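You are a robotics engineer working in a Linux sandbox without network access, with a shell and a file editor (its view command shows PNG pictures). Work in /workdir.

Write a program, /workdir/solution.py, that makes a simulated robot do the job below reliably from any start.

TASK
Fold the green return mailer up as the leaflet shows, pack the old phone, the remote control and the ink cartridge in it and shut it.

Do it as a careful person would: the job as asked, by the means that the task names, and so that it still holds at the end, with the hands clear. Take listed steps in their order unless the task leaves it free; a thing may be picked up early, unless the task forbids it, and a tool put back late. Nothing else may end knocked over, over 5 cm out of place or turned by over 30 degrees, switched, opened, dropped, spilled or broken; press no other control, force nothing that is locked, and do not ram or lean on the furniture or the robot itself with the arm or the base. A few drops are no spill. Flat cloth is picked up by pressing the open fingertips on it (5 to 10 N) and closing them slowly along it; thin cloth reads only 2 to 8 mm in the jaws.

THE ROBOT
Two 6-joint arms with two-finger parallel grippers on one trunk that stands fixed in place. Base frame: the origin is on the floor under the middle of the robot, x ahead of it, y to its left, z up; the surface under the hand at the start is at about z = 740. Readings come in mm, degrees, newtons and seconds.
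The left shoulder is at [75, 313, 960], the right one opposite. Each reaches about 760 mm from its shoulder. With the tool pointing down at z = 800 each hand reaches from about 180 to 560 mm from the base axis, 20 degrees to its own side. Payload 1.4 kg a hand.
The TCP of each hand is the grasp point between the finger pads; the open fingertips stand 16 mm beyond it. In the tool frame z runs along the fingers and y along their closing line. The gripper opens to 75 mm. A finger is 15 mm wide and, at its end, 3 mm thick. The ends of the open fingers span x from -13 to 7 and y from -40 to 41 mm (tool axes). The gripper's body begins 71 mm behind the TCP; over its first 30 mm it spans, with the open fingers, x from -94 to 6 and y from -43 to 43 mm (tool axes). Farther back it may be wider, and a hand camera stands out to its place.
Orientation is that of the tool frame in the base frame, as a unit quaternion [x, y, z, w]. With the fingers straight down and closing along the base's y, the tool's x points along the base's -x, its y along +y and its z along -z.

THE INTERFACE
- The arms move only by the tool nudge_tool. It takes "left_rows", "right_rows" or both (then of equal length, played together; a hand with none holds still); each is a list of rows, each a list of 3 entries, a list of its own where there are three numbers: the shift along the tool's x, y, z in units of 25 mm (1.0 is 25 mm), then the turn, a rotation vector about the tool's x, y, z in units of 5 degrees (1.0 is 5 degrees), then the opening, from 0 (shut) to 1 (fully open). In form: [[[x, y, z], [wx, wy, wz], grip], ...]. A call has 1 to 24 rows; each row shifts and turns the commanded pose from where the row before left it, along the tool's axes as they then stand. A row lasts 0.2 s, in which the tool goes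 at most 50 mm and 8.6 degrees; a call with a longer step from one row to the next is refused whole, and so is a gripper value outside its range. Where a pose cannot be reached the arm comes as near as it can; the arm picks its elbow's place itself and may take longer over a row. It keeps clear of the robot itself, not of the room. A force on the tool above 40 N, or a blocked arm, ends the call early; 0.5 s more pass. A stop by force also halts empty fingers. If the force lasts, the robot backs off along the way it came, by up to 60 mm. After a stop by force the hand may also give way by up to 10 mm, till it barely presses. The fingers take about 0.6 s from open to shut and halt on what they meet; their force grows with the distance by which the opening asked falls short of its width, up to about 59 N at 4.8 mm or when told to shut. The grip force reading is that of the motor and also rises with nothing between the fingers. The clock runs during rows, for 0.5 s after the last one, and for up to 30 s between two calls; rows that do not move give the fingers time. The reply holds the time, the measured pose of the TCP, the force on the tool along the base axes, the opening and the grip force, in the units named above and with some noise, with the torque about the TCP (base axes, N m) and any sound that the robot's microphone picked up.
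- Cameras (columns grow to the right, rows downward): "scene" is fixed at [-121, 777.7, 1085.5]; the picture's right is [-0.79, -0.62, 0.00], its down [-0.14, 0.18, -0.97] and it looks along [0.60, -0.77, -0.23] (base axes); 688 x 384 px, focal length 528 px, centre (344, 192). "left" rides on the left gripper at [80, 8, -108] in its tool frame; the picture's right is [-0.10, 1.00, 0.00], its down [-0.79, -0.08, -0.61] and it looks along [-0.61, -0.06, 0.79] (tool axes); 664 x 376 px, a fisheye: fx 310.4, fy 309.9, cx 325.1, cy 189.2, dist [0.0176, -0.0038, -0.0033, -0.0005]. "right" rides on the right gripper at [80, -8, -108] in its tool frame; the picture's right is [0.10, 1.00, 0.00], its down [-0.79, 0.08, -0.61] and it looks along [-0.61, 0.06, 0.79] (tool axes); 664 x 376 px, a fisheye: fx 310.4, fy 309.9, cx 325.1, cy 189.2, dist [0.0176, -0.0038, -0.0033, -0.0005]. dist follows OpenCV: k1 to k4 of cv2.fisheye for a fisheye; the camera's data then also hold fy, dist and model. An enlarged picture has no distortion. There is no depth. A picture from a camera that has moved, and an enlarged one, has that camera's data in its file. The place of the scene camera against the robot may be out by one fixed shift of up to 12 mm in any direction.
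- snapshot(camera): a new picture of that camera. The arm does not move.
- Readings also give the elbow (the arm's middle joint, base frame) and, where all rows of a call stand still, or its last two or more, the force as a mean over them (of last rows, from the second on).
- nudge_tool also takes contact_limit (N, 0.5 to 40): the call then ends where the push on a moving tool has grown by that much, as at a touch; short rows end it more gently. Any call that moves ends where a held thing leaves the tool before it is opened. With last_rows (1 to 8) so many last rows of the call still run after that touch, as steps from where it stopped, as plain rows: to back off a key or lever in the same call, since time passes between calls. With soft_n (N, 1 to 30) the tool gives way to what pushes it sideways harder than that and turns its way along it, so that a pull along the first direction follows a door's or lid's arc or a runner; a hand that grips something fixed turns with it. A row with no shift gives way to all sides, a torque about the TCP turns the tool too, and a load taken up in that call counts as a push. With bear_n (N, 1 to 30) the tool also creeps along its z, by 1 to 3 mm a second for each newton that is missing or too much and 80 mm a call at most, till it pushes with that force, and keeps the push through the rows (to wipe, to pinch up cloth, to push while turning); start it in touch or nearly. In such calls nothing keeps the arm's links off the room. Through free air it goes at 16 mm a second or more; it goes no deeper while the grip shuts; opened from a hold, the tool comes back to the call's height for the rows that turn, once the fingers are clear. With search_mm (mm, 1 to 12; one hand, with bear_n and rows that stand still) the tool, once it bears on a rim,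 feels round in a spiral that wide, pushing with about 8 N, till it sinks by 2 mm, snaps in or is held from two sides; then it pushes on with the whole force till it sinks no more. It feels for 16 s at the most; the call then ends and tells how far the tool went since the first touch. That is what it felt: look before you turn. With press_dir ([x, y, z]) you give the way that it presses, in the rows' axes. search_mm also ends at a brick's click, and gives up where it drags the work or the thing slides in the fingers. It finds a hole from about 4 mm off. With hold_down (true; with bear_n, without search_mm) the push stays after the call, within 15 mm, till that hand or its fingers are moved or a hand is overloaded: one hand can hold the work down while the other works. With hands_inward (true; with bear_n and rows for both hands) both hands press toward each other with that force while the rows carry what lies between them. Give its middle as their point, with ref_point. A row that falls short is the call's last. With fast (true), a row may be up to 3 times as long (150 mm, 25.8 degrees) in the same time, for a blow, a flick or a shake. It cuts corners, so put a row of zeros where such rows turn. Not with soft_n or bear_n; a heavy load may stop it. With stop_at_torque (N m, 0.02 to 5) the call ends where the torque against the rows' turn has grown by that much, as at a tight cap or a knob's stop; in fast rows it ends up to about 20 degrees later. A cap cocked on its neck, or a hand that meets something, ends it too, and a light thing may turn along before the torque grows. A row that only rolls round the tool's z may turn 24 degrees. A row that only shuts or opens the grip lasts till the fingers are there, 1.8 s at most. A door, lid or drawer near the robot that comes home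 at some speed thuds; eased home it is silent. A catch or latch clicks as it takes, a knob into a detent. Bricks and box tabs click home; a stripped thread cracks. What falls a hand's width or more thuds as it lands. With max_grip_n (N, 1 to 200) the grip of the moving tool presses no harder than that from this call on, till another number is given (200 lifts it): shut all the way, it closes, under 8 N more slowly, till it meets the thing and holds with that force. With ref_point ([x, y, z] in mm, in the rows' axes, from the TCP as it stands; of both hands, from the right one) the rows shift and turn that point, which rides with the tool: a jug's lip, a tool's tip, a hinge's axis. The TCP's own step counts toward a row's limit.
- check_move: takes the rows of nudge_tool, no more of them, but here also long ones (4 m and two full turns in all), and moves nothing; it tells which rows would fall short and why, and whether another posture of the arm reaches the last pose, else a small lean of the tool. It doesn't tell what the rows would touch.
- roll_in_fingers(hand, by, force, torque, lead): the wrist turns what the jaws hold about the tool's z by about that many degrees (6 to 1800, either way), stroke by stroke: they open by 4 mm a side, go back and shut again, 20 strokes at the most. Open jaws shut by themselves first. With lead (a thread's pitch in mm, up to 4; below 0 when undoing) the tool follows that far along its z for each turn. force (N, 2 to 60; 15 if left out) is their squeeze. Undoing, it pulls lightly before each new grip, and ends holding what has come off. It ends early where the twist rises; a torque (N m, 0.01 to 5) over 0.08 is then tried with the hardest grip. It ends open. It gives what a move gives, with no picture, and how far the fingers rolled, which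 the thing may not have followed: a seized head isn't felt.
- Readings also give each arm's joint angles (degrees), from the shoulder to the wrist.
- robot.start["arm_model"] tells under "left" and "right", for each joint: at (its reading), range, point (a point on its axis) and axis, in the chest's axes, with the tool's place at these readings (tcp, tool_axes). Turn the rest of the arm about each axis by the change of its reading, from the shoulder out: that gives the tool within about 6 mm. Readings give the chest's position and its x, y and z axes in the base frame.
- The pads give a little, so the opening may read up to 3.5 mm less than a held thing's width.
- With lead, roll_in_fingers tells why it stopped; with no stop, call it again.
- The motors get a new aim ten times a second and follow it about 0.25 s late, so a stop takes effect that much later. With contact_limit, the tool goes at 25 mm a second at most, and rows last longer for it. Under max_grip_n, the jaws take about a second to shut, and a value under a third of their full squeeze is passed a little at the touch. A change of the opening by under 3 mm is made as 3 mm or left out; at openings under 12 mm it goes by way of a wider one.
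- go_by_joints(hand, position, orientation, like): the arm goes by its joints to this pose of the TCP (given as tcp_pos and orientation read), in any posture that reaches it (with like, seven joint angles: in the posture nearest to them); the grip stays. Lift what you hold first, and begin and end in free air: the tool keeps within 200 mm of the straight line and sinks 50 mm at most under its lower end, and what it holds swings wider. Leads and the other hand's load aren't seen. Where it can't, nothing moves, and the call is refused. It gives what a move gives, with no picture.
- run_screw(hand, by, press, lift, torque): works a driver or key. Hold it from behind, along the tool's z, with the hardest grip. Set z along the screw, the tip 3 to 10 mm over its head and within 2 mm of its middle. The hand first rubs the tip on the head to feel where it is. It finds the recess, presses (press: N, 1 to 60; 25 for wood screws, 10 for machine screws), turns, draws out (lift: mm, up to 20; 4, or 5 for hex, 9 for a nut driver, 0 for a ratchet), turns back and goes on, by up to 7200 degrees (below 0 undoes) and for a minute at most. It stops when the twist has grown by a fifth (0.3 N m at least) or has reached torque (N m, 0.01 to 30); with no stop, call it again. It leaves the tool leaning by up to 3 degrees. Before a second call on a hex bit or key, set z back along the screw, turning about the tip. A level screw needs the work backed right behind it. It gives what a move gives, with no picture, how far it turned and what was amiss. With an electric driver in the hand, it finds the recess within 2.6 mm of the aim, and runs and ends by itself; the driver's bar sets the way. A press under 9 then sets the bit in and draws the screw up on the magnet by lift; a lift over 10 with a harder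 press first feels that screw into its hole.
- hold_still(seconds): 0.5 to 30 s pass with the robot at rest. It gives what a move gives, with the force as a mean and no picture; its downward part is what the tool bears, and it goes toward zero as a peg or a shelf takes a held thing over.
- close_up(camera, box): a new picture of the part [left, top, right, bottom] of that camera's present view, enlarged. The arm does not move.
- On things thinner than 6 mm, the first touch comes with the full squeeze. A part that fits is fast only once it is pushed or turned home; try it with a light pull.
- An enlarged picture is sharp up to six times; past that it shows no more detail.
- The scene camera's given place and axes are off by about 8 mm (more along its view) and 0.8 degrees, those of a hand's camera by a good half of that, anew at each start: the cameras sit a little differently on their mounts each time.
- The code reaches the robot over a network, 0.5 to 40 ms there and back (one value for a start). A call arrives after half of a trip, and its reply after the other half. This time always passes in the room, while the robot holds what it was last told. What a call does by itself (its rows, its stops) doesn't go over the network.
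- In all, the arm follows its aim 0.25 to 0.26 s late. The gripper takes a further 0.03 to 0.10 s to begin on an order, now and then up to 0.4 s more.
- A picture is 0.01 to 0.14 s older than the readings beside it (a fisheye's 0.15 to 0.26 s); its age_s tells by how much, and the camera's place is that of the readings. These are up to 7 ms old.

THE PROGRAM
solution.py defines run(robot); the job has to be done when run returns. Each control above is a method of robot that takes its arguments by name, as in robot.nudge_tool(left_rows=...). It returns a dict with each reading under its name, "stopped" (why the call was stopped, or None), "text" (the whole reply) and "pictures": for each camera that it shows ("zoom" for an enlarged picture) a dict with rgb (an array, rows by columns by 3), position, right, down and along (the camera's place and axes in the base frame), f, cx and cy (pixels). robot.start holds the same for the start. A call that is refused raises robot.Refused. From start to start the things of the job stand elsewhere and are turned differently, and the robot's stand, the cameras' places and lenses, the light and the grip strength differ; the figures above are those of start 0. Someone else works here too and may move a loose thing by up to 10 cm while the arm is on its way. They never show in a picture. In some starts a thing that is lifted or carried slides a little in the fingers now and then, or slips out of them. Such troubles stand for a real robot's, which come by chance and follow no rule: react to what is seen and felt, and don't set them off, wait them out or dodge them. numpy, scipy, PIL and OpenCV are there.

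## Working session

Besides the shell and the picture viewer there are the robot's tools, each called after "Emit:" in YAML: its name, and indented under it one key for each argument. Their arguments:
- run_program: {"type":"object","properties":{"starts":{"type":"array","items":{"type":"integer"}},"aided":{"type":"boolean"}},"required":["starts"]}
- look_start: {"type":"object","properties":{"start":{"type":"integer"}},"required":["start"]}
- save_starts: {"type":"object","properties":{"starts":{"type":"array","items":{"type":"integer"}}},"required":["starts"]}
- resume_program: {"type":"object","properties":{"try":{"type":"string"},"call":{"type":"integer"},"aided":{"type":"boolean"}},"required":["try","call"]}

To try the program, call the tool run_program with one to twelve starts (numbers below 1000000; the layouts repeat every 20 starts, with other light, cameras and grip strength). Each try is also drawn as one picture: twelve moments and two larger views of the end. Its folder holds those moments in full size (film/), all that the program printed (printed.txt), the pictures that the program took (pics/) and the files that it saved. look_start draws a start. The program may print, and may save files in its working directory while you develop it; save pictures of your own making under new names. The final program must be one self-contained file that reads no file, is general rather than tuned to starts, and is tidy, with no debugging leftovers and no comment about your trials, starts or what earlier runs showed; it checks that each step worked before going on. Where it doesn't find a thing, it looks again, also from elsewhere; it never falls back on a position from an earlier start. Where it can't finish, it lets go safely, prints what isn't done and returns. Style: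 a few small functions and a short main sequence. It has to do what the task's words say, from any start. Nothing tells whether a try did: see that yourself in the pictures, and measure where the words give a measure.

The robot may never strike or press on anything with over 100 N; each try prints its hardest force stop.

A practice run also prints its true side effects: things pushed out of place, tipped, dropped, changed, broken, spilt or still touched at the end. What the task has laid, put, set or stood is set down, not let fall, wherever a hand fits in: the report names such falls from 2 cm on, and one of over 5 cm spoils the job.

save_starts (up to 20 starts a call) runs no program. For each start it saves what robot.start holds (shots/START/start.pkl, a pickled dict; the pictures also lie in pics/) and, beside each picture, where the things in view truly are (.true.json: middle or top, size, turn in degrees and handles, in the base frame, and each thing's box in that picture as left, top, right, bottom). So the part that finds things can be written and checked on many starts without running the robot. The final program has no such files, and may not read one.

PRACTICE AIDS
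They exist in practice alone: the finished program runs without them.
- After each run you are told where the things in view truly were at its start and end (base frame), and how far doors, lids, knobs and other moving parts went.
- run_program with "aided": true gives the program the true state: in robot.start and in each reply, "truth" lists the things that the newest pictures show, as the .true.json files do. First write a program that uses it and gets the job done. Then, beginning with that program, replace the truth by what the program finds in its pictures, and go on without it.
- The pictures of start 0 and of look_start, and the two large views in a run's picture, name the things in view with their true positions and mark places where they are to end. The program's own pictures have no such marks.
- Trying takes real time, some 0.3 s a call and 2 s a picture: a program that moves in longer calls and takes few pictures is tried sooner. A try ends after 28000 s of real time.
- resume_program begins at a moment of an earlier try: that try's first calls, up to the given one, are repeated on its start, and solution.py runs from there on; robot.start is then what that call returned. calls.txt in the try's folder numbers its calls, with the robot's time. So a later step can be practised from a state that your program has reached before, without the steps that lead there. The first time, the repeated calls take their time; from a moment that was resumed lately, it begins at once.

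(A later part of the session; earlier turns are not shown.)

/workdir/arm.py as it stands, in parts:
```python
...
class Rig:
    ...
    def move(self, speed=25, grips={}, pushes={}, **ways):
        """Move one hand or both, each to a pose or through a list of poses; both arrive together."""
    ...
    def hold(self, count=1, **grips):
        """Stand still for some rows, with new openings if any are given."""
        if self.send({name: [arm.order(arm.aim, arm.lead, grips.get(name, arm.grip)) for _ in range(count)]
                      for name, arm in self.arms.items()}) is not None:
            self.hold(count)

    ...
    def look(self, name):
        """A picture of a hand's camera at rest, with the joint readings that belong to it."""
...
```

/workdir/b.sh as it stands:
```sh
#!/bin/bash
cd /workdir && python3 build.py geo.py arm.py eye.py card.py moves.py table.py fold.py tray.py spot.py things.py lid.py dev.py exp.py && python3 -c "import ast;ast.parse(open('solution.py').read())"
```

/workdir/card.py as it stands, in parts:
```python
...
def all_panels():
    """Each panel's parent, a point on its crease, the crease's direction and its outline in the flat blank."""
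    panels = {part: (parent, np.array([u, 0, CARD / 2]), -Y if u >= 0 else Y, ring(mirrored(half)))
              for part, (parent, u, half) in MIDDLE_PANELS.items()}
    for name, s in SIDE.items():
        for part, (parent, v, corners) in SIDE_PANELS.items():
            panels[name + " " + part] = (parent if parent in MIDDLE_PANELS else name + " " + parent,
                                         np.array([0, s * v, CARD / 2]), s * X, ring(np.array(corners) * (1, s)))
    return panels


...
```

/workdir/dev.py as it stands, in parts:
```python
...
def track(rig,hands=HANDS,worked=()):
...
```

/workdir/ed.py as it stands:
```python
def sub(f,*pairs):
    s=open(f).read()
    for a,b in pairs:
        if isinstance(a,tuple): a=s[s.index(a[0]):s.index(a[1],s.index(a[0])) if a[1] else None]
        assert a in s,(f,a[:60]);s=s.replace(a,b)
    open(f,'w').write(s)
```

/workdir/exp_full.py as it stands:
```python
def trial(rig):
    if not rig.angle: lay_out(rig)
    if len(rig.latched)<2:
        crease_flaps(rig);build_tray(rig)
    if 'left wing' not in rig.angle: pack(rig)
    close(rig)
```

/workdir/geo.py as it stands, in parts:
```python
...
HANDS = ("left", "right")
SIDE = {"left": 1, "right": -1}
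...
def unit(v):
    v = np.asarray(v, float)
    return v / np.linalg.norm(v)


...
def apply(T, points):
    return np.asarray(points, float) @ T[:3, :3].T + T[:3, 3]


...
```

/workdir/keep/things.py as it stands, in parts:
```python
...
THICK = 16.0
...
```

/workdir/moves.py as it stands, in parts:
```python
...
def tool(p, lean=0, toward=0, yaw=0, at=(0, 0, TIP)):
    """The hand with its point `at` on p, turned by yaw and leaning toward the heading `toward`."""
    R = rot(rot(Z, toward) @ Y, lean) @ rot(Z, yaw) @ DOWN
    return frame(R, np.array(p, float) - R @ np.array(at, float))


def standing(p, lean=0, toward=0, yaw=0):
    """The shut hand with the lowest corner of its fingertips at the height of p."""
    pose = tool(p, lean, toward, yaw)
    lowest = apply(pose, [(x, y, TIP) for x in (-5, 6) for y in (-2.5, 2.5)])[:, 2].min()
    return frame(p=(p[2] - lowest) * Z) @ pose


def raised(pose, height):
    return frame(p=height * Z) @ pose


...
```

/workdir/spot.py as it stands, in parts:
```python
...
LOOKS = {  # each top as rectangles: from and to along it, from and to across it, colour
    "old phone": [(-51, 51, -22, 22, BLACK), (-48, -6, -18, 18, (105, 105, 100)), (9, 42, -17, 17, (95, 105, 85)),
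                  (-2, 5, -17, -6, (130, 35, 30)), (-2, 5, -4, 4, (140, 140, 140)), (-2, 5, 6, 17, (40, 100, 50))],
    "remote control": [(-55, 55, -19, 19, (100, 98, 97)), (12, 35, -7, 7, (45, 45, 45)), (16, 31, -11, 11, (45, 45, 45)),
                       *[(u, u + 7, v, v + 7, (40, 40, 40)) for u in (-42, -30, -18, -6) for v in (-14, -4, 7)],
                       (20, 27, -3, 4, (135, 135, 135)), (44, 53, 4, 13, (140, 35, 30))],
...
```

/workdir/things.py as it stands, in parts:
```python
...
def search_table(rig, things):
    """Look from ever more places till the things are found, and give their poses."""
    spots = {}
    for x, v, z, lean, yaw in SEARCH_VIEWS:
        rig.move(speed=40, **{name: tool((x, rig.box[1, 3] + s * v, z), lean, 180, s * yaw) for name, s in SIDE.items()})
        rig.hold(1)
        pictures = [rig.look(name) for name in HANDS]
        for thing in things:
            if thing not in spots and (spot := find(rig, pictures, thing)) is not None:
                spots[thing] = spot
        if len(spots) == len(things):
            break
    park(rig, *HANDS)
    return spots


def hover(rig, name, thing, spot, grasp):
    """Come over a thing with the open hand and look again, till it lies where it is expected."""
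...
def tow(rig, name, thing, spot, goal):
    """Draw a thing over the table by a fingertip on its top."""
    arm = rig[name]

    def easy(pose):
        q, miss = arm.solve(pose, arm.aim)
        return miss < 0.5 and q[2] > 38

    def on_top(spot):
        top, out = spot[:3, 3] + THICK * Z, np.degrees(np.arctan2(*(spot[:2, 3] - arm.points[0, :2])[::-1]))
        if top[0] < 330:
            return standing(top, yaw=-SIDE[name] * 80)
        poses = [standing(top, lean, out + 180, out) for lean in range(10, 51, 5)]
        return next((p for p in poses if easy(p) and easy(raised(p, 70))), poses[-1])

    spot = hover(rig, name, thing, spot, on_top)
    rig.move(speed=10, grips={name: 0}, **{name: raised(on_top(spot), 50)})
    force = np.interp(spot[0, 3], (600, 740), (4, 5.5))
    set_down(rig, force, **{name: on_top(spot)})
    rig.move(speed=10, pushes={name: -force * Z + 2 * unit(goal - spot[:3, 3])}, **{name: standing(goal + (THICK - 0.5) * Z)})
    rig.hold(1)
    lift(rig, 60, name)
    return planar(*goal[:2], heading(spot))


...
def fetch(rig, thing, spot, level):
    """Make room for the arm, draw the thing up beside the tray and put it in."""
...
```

```bash
cd /workdir && cat > e1.py <<'E'
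from ed import sub
sub('things.py',
('''        return miss < 0.5 and q[2] > 38
''','''        return miss < 0.5 and q[2] > 38
'''),
(('''        top, out = spot[:3, 3] + THICK * Z, np.degrees''','''    spot = hover(rig, name, thing, spot, on_top)'''),
'''        away = unit((spot[:3, 3] - arm.points[0]) * (1, 1, 0))
        out, room = np.degrees(np.arctan2(away[1], away[0])), np.subtract(LOOKS[thing][0][1:4:2], 14)
        middle, near = apply(spot, [(0, 0, THICK), (*np.clip(-45 * away @ spot[:3, :2], -room, room), THICK)])
        if middle[0] < 330:
            return standing(middle, yaw=-SIDE[name] * 80)
        ways = [(middle, lean) for lean in range(10, 41, 5)] + [((middle + near) / 2, 40), (near, 40), (near, 42)]
        poses = [standing(top, lean, out + 180, out) for top, lean in ways]
        return next((p for p in poses if easy(p) and easy(raised(p, 30))), poses[-1])

'''),
('raised(on_top(spot), 50)','raised(on_top(spot), 30)'),
('''"""Draw a thing over the table by a fingertip on its top."""''','''"""Draw a thing over the table by a fingertip on its top; the pad only grips while the hand leans under 45 degrees."""'''),
(('''        rig.move(speed=40, **{name: tool((x, rig.box''','''        rig.hold(1)
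        pictures = [rig.look(name) for name in HANDS]'''),
'''        for name, s in SIDE.items():
            with contextlib.suppress(Failed):
                rig.move(speed=40, **{name: tool((x, rig.box[1, 3] + s * v, z), lean, 180, s * yaw)})
'''))
E
cat ed.py; python3 e1.py; sed -n 1,70p things.py
```

```text
def sub(f,*pairs):
    s=open(f).read()
    for a,b in pairs:
        if isinstance(a,tuple): a=s[s.index(a[0]):s.index(a[1],s.index(a[0])) if a[1] else None]
        assert a in s,(f,a[:60]);s=s.replace(a,b)
    open(f,'w').write(s)
from spot import *
# ------------------------------------------------------------------ packing

SEARCH_VIEWS = [(290, 230, 950, 0, 0), (340, 220, 940, 25, 0), (290, 230, 980, 0, 40), (340, 250, 980, 35, 20),
                (330, 210, 990, 25, -30), (330, 115, 990, 0, 0)]


def search_table(rig, things):
    """Look from ever more places till the things are found, and give their poses."""
    spots = {}
    for x, v, z, lean, yaw in SEARCH_VIEWS:
        for name, s in SIDE.items():
            with contextlib.suppress(Failed):
                rig.move(speed=40, **{name: tool((x, rig.box[1, 3] + s * v, z), lean, 180, s * yaw)})
        rig.hold(1)
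        pictures = [rig.look(name) for name in HANDS]
        for thing in things:
            if thing not in spots and (spot := find(rig, pictures, thing)) is not None:
                spots[thing] = spot
        if len(spots) == len(things):
            break
    park(rig, *HANDS)
    return spots


def hover(rig, name, thing, spot, grasp):
    """Come over a thing with the open hand and look again, till it lies where it is expected."""
    for _ in range(4):
        pose = grasp(spot)
        approach(rig, 1, **{name: frame(p=30 * unit(pose[:3, 0] * (1, 1, 0)) + 70 * Z) @ pose})
        rig.hold(2)
        expected, spot = spot, find(rig, [rig.look(name)], thing, spot)
        check(spot is not None, "the %s is not where it was seen" % thing)
        if np.linalg.norm(gap(expected, spot)[:2]) < 25:
            return spot
    raise Failed("the %s does not lie still" % thing)


def tow(rig, name, thing, spot, goal):
    """Draw a thing over the table by a fingertip on its top; the pad only grips while the hand leans under 45 degrees."""
    arm = rig[name]

    def easy(pose):
        q, miss = arm.solve(pose, arm.aim)
        return miss < 0.5 and q[2] > 38

    def on_top(spot):
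        away = unit((spot[:3, 3] - arm.points[0]) * (1, 1, 0))
        out, room = np.degrees(np.arctan2(away[1], away[0])), np.subtract(LOOKS[thing][0][1:4:2], 14)
        middle, near = apply(spot, [(0, 0, THICK), (*np.clip(-45 * away @ spot[:3, :2], -room, room), THICK)])
        if middle[0] < 330:
            return standing(middle, yaw=-SIDE[name] * 80)
        ways = [(middle, lean) for lean in range(10, 41, 5)] + [((middle + near) / 2, 40), (near, 40), (near, 42)]
        poses = [standing(top, lean, out + 180, out) for top, lean in ways]
        return next((p for p in poses if easy(p) and easy(raised(p, 30))), poses[-1])

    spot = hover(rig, name, thing, spot, on_top)
    rig.move(speed=10, grips={name: 0}, **{name: raised(on_top(spot), 30)})
    force = np.interp(spot[0, 3], (600, 740), (4, 5.5))
    set_down(rig, force, **{name: on_top(spot)})
    rig.move(speed=10, pushes={name: -force * Z + 2 * unit(goal - spot[:3, 3])}, **{name: standing(goal + (THICK - 0.5) * Z)})
    rig.hold(1)
    lift(rig, 60, name)
    return planar(*goal[:2], heading(spot))


def pick(rig, name, thing, spot):
    """Take a thing by its long sides and lift it a little."""
    arm = rig[name]
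```

```bash
cd /workdir && cat > exp.py <<'E'
def trial(rig):
    t='ink cartridge'
    fetch(rig,t,search_table(rig,[t])[t],2);track(rig)
E
./b.sh
```

```text
(no output)
```

Emit:
resume_program:
  try: "087_start133"
  call: 1063
  aided: true

```text
start 133: the program ran to its end; ended at 1094 s after 90 calls; force stops 0; side effects: none; picture: runs/100_start133/film.png
truly, at the start (base frame, mm): green return mailer middle [357.0, -55.0, 741.0], turned -72.0 degrees; old phone middle [597.0, -285.0, 748.0], turned -162.0 degrees; green return mailer inside top [361.0, -54.0, 743.0], turned -72.0 degrees; remote control middle [613.0, 179.0, 748.0], turned 102.0 degrees; ink cartridge middle [744.0, 264.0, 748.0], turned 149.0 degrees; green return mailer left wall top middle [302.0, 111.0, 741.0], turned to 0.0 degrees (shut 90.0, open 0.0); green return mailer left inner wall middle [290.0, 148.0, 741.0], turned to 0.0 degrees (shut 90.0, open 0.0); green return mailer left outer wall middle [315.0, 73.0, 741.0], turned to -0.0 degrees (shut 90.0, open 0.0); green return mailer left back ear middle [406.0, 88.0, 741.0], turned to 0.0 degrees (shut 90.0, open 0.0); green return mailer front wall middle [269.0, -85.0, 741.0], turned to -0.0 degrees (shut 90.0, open 0.0); green return mailer left front ear middle [232.0, 30.0, 741.0], turned to -0.0 degrees (shut 90.0, open 0.0); green return mailer right front ear middle [308.0, -198.0, 741.0], turned to -0.0 degrees (shut 90.0, open 0.0); green return mailer right outer wall middle [400.0, -183.0, 741.0], turned to -0.0 degrees (shut 90.0, open 0.0); green return mailer right wall top middle [412.0, -221.0, 741.0], turned to 0.0 degrees (shut 90.0, open 0.0); green return mailer back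 wall middle [446.0, -26.0, 741.0], turned to -0.0 degrees (shut 90.0, open 0.0); green return mailer left lid wing middle [496.0, 111.0, 741.0], turned to 0.0 degrees (shut 90.0, open 0.0)
truly, at the end (base frame, mm): green return mailer middle [367.0, -4.0, 741.0], turned -87.0 degrees; old phone middle [382.0, -12.0, 751.0], turned -176.0 degrees; green return mailer inside top [371.0, -4.0, 743.0], turned -87.0 degrees; remote control middle [384.0, -9.0, 767.0], turned 3.0 degrees; ink cartridge middle [380.0, -11.0, 783.0], turned -178.0 degrees; green return mailer left lid wing middle [419.0, 113.0, 869.0], turned to -0.1 degrees (shut 90.0, open 0.0); green return mailer right lid wing middle [430.0, -115.0, 869.0], turned to -1.2 degrees (shut 90.0, open 0.0); green return mailer left wall top middle [362.0, 91.0, 815.0], turned to 88.7 degrees (shut 90.0, open 0.0); green return mailer right wall top middle [371.0, -99.0, 815.0], turned to 89.6 degrees (shut 90.0, open 0.0); green return mailer right front ear middle [339.0, -100.0, 777.0], turned to 89.5 degrees (shut 90.0, open 0.0); green return mailer left outer wall middle [362.0, 95.0, 778.0], turned to 89.6 degrees (shut 90.0, open 0.0); green return mailer right outer wall middle [371.0, -102.0, 778.0], turned to 89.6 degrees (shut 90.0, open 0.0); green return mailer left inner wall middle [362.0, 87.0, 779.0], turned to 90.7 degrees (shut 90.0, open 0.0); green return mailer right inner wall middle [371.0, -95.0, 779.0], turned to 89.8 degrees (shut 90.0, open 0.0); green return mailer tuck flap middle [426.0, -1.0, 957.0], turned to 0.0 degrees (shut 90.0, open 0.0); green return mailer lid middle [425.0, -1.0, 869.0], turned to -0.0 degrees (shut 90.0, open 0.0)
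truly, parts that move: green return mailer left wall top turns from 90 (shut) to 0 (open) degrees: 0 at the start, 0 to 88.7 on the way, 88.7 at the end; green return mailer left inner wall turns from 90 (shut) to 0 (open) degrees: 0 at the start, 0 to 90.7 on the way, 90.7 at the end; green return mailer left outer wall turns from 90 (shut) to 0 (open) degrees: -0 at the start, -0 to 89.6 on the way, 89.6 at the end; green return mailer left back ear turns from 90 (shut) to 0 (open) degrees: 0 at the start, 0 to 0 on the way, 0 at the end; green return mailer front wall turns from 90 (shut) to 0 (open) degrees: -0 at the start, -0 to 89.1 on the way, 89.1 at the end; green return mailer left front ear turns from 90 (shut) to 0 (open) degrees: -0 at the start, -0 to 89.5 on the way, 89.5 at the end; green return mailer right front ear turns from 90 (shut) to 0 (open) degrees: -0 at the start, -0 to 89.5 on the way, 89.5 at the end; green return mailer right outer wall turns from 90 (shut) to 0 (open) degrees: -0 at the start, -0 to 89.6 on the way, 89.6 at the end
```

```bash
cd /workdir && cp exp_full.py exp.py && ./b.sh && cat tray.py fold.py
```

```text
from fold import *
# --------------------------------------------------------- building the tray

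WORK_X = 365


def raise_back_wall(rig, name, start, end):
    """Take the back wall, which stands at `start` degrees, by the ear on the hand's side and turn it up."""
    s, arm, helper = SIDE[name], rig[name], rig[other(name)]
    grasp = tool((88 + start / 5, s * 95.5, 22), end - 47, 0, 0)

    def turned(angle):
        return rig.box @ hinge((56.5, 0, CARD / 2), Y, -angle) @ grasp

    pinch(rig, name, turned(start), 0.4)
    arm.pusher = apply(inv(grasp), (56.5, s * 95, 0))
    if start:
        slide = planar(WORK_X + 5, rig.box[1, 3], 0) @ inv(rig.box)
        rig.move(speed=6, **{hand.name: slide @ hand.goal for hand in (arm, helper) if hand.width < 10})
        rig.box = slide @ rig.box
        if helper.width < 10:
            let_go(rig, helper.name)
    rig.move(speed=8, pushes={name: -3 * Z}, **{name: turned(start + 3)})
    rig.move(speed=8, pushes={name: -5 * Z}, **{name: [turned(a) for a in np.linspace(start + 8, end, 6)]})
    rig.hold(1)
    check(arm.width > 1.2, "the back wall's ear slipped away")
    rig.box, rig.angle["back"] = frame(p=gap(arm.goal, arm.pose)[:3] * (1, 1, 0)) @ rig.box, end - 3


def side_wall(rig, name, u, tilt):
    s = SIDE[name]
    return Flap(rig, name, name + " outer", (u, s * 98.2, s * 90), 73.2, -s * 90, tilt=tilt)


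def roll(rig, name):
    """With the open fingers astride a curled side, raise its outer wall and roll its inner wall into the tray."""
    flap = side_wall(rig, name, -13, 25)
    outer = rig.angle[name + " outer"]
    slope = min(outer + rig.angle.get(name + " top", 0) + rig.angle[name + " inner"], 160)

    def on_inner_wall(first, second, lean, off=0):
        first = max(first, outer)
        x, _, z = rot(Y, -first) @ X * 76.5 + rot(Y, -max(first + second, slope)) @ X * 42
        return flap.tip(x + off, z, lean, 31)

    behind = on_inner_wall(0, 0, 48, 40)
    rig.move(speed=30, grips={name: 62 / 75}, **{name: [raised(behind, 70), behind]})
    for angles in ((0, 0, 48), (outer + 8, 58, 48), (58, 66, 46), (72, 70, 42), (85, 74, 37)):
        flap.go(8, on_inner_wall(*angles), (-1.5, 0, 0))
    flap.go(8, flap.tip(-50, 80, 30, 31), (-1.5, 0, 0))
    rig.angle.update({name + " outer": 50, name + " top": 36, name + " inner": 74})
    for z, lean, width in ((48, 12, 55), (42, 0, 48), (30, 0, 38), (18, 0, 28)):
        rig.move(speed=5, grips={name: width / 75}, pushes={name: flap.H[:3, :3] @ (-1, 0, -2)},
                 **{name: flap.tip(1.4, z, lean, -width / 2)})
    rig.move(speed=5, **{name: flap.tip(1.4, 20, 0, -7)})
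    rig.hold(4, **{name: 12 / 75})


def latch(rig, name):
    """Bear on the wall's top with the palm, squeeze the tabs along the floor into their slots, ease the grip and press them home."""
    flap, arm = side_wall(rig, name, 10, 35), rig[name]

    def bear(*forces, z=8):
        for force in forces:
            if force < 17 or np.linalg.norm(arm.force) < 30:
                flap.go(3, [flap.tip(1.4, z, 0, -5)] * 3, force * np.array([-0.1, -0.1 * SIDE[name], -1]))
                rig.hold(2)

    arm.pusher, rig.heard = np.array([6, 0, -66]), []
    for load in (14, 12, 16, 14):
        bear(0, z=16)
        rig.hold(2, **{name: 14 / 75})
        bear(6, load)
        for squeeze in (200, 2):
            rig.squeeze(name, squeeze)
        check(6 < arm.width < 14, "the fingers do not hold the side's two walls")
        bear(16, 19, 22)
        rig.hold(20, **{name: 14 / 75})
        if "click" in str(rig.heard):
            break
    rig.robot.hold_still(seconds=6)
    bear(0, z=16)
    check("click" in str(rig.heard), "the tabs did not click")
    let_go(rig, name)


def roll_and_latch(rig, name):
    """Roll a side and latch it, unless it is seen to stand by itself."""
    track(rig, [name], [name + " outer", name + " inner"])
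    if rig.angle[name + " outer"] < 82:
        roll(rig, name)
        latch(rig, name)
    rig.angle.update({name + " outer": 90, name + " top": 87, name + " inner": 93, "front": 88, "back": 89})
    rig.latched.add(name)


def build_side(rig, name):
    """Roll one side over the ears while the other hand holds the back wall up, or the finished side."""
    holder = other(name)
    if holder in rig.latched:
        pinch(rig, holder, side_wall(rig, holder, 5, 35).tip(1.4, 26, 0, -5), 0.45, 15)
        if rig.box[0, 3] < WORK_X - 5:
            rig.box = planar(WORK_X + 5, rig.box[1, 3], 0)
            rig.move(speed=6, **{holder: side_wall(rig, holder, 5, 35).tip(1.4, 26, 0, -5)})
        rig.bear(**{holder: -5 * Z})
    else:
        if rig.angle.get("back", 0) < 30:
            raise_back_wall(rig, name, 0, 47)
        raise_back_wall(rig, holder, rig.angle["back"], 90)
    attempt(rig, "rolling the %s side" % name, lambda: name in rig.latched, roll_and_latch, name, hands=[name],
            worked=[name + " outer", name + " inner"])
    let_go(rig, holder)


def build_tray(rig):
    first = near_hand(rig)
    for name in (first, other(first)):
        attempt(rig, "building the %s side" % name, lambda: name in rig.latched, build_side, name, worked=["back", name + " outer"])


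def slide_tray(rig, goal):
    """Pinch the front wall and slide the tray over the table."""
    name = near_hand(rig)
    grasp = tool((-57, SIDE[name] * 45, 50), yaw=-SIDE[name] * 90)
    pinch(rig, name, rig.box @ grasp, 0.4, 30)
    rig.move(speed=8, **{name: goal @ grasp})
    rig.settle(name, within=2, tries=3)
    rig.box = goal
    let_go(rig, name, 60)


def place_tray(rig, x, y):
    goal = planar(x, y, 0)
    attempt(rig, "sliding the tray", lambda: stands_at(rig, goal, 12), slide_tray, goal)
from table import *
# ---------------------------------------------------------- creasing flaps


class Flap:
    """A flap of the blank and the hand that works it from its free edge; H lies in the crease, x outward."""

    def __init__(self, rig, name, part, crease, length, yaw, lean=10, tilt=0):
        self.rig, self.name, self.arm, self.part = rig, name, rig[name], part
        self.crease, self.length, self.yaw, self.lean, self.tilt = planar(*crease, 0), length, yaw, lean, tilt

    @property
    def H(self):
        return self.rig.box @ self.crease

    def tip(self, x, z, lean, y):
        """The hand with the fingertip that lies y toward the crease from its middle at (x, z)."""
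        corner = (6, np.sign(self.yaw) * y, TIP)
        return self.H @ tool((x, 0, z), lean, 0, self.yaw, corner) @ hinge(corner, Y, -self.tilt)

    def pad(self, radius, angle, up=0):
        """The open hand with its outer pad, `up` above the tip, on a point of the flap."""
        x, _, z = rot(Y, -angle) @ X * radius - up * rot(Y, self.lean) @ Z
        return self.tip(x, z, self.lean, -37.5)

    def go(self, speed, way, push=(0, 0, 0), angle=0):
        self.rig.move(speed=speed, pushes={self.name: self.H[:3, :3] @ rot(Y, -angle) @ push}, **{self.name: way})

    def prise(self, top, squeeze):
        """Lift the flat flap: one fingertip bears on the card by the crease while the other pad takes the edge."""
        rig, arm, name = self.rig, self.arm, self.name
        opening = min(75, self.length + 4)
        foot = self.length + 6 - opening

        def bear(angles, force, share):
            arm.pusher = np.array([6, np.sign(self.yaw) * share * arm.width / 2, TIP])
            self.go(8, [self.tip(foot, CARD - 0.5, 2.8 - a, arm.width / 2) for a in angles], -force * Z)

        above = self.tip(foot, CARD, 2.8, opening / 2)
        approach(rig, opening / 75, **{name: raised(above, 70)})
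        self.go(12, raised(above, 6))
        rig.settle(name)
        bear([0, 0, 0], 4, 0)
        bear([0, 0, 0], 15, 0)
        rig.squeeze(name, 20, (opening - 12) / 75)
        foot += 4
        bear([0, 0, 0], 15, 0.7)
        rig.squeeze(name, squeeze, (opening - 28) / 75)
        bear([2, 4, 6], 15, 1)
        bear(np.linspace(10, top, 6), 15, 1)
        check(arm.width > opening - 24, "the flap did not come up")
        self.go(4, raised(arm.goal, 3))
        rig.hold(3, **{name: 1})
        arm.pusher = TIP * Z
        self.go(20, raised(self.pad(self.length + 6, 0), 40))

    def start(self, top, squeeze):
        """Prise the flap up unless it stands open already."""
        if self.rig.angle.get(self.part, 0) < 20:
            self.prise(top, squeeze)
            self.rig.angle[self.part] = 12
        else:
            approach(self.rig, 1, **{self.name: raised(self.pad(self.length + 6, 0), 80)})

    def carry(self, start, top=70):
        """Put the outer pad behind the edge of the flap, which stands at `start` degrees, and carry it up."""
        up = min(self.length * np.sin(np.radians(start)) - 1, 27)
        self.go(12, frame(p=self.H[:3, 0] * 8) @ self.pad(self.length, start, up))
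        self.go(4, self.pad(self.length, start, up), (-4, 0, 0))
        self.go(8, [self.pad(self.length, a, up) for a in np.linspace(min(start + 10, top), top, 5)], (-1.5, 0, 3), top)

    def angle(self):
        """How far the outer fingertip has pushed the flap over, when that is beyond upright."""
        x, _, z = apply(inv(self.H) @ self.arm.pose, (6, -np.sign(self.yaw) * self.arm.width / 2, TIP))
        return np.degrees(np.arctan2(z - CARD / 2, x) + CARD / 2 / np.hypot(x, z)) % 360

    def overfold(self, top, seconds, force, rest):
        """Push the flap far past upright and keep it there, so that it springs back to upright."""
        self.carry(np.clip(self.rig.angle[self.part], 12, 70))
        aim, radius = top - 6, self.length - 12
        self.go(8, [self.pad(radius, angle) for angle in np.linspace(90, aim, 4)], force * Z, aim)
        for _ in range(5):
            self.rig.hold(1)
            short = top - self.angle()
            if short < 2:
                break
            aim += min(short, 10)
            self.go(8, self.pad(radius, aim), force * Z, aim)
        self.rig.robot.hold_still(seconds=seconds)
        self.rig.angle[self.part] = rest
        lift(self.rig, self.length + 10, self.name)


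def pin(rig, name, u, v, lean, force, z=CARD):
    """Hold the mailer down with a hand that leans to its own side; v counts toward that side."""
    s = SIDE[name]
    press(rig, force, **{name: rig.box @ standing((u, s * v, z), lean, s * 90, 0)})


def near_hand(rig):
    return HANDS[int(rig.box[1, 3] < 0)]


def front_wall(rig):
    """Fold the front wall up with the hand that has more room at the trunk."""
    v = -28 if abs(heading(rig.box)) > 10 else 45
    flaps = [Flap(rig, name, "front", (-56.5, s * v, 180), 73.2, s * 90, lean=4) for name, s in SIDE.items()]
    flap = max(flaps, key=lambda flap: flap.arm.fk(flap.arm.solve(flap.pad(80, 0), flap.arm.aim)[0])[0, 3])
    helper = other(flap.name)
    if v < 0:
        rig.move(speed=40, **{helper: rig.box @ tool((-10, SIDE[helper] * 270, 170), 35, SIDE[helper] * 90)})
    flap.start(34, 13)
    pin(rig, helper, 30, 90 - v, 35, 19)
    flap.overfold(140, 25, 3.5, 83)
    lift(rig, 60, helper)


def back_ear(rig, name):
    s = SIDE[name]
    flap = Flap(rig, name, name + " back ear", (82, s * 95, s * 90), 52, -s * 90,
                tilt=np.interp(-s * rig.box[1, 3], (30, 90), (15, 28)))
    flap.start(34, 8)
    pin(rig, other(name), 5, 50, 25, 17)
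    flap.overfold(152, 3, 1.5, 89)
    lift(rig, 60, other(name))


def front_ear(rig, name):
    """Pinch an ear of the standing front wall and turn it far inward with the wrist."""
    s, part = SIDE[name], name + " front ear"
    wall = rig.box @ hinge((-56.5, 0, CARD / 2), Y, rig.angle["front"] - 90)
    crease = np.array([apply(inv(rig.box) @ wall, (-56.5, 0, 42))[0] + 2, s * 95, 42])

    def at(angle, turn=0):
        return rig.box @ hinge(crease, Z, -s * angle) @ tool(crease + s * 32 * Y, yaw=s * (90 - turn))

    pin(rig, other(name), 0, 135, 20, 15)
    approach(rig, 0.55, **{name: raised(at(0, 20), 50)})
    rig.move(speed=12, **{name: at(0, 20)})
    rig.move(speed=4, grips={name: 0.1}, **{name: at(20)})
    rig.squeeze(name, 200)
    rig.move(speed=12, **{name: [at(angle) for angle in np.linspace(20, 150, 14)]})
    check(rig[name].width > 1.2, "the ear is not in the fingers")
    rig.robot.hold_still(seconds=12)
    rig.move(speed=12, **{name: [at(angle) for angle in np.linspace(150, 88, 7)]})
    rig.hold(2, **{name: 0.3})
    rig.angle[part] = 88
    lift(rig, 60, *HANDS)


def curl(rig, name):
    """Bend both creases of a side so far that its inner wall can be rolled over later."""
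    s = SIDE[name]
    flap = Flap(rig, name, name + " inner", (0, s * 174.7, s * 90), 74.7, -s * 90)
    flap.start(38, 9)
    pin(rig, other(name), 0, 0, 20, 17)
    flap.carry(10, 65)
    flap.go(16, [flap.pad(flap.length, 45, 13), flap.pad(flap.length + 12, 25, 13)])
    flap.carry(22, 70)

    def on_inner_wall(outer, inner):
        x, _, z = rot(Y, -outer) @ X * 76.5 + rot(Y, -outer - inner) @ X * 50
        return flap.tip(x - 76.5, z, 15, -37.5)

    way = [on_inner_wall(*angles) for angles in ((5, 75), (15, 80), (30, 85), (45, 95))]
    for pose in way:
        flap.go(8, pose, (-2, 0, 0))
    flap.go(16, [way[2], frame(p=rig.box[:3, 1] * s * 30) @ way[2]])
    rig.angle.update({name + " outer": 26, name + " inner": 32})
    lift(rig, 60, *HANDS)


def crease_flaps(rig):
    def beyond(part, angle):
        return lambda: rig.angle.get(part, 0) > angle

    attempt(rig, "folding the front wall", beyond("front", 72), front_wall, worked=["front"])
    if abs(heading(rig.box)) > 10:
        place_blank(rig, rig.place)
    for ear, step in (("back ear", back_ear), ("front ear", front_ear)):
        for name in HANDS:
            part = name + " " + ear
            attempt(rig, "folding the " + part, beyond(part, 68), step, name, worked=[part] * (step is back_ear))
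    for name in HANDS:
        attempt(rig, "curling the %s side" % name, beyond(name + " outer", 12), curl, name,
                worked=[name + " outer", name + " inner"])
```

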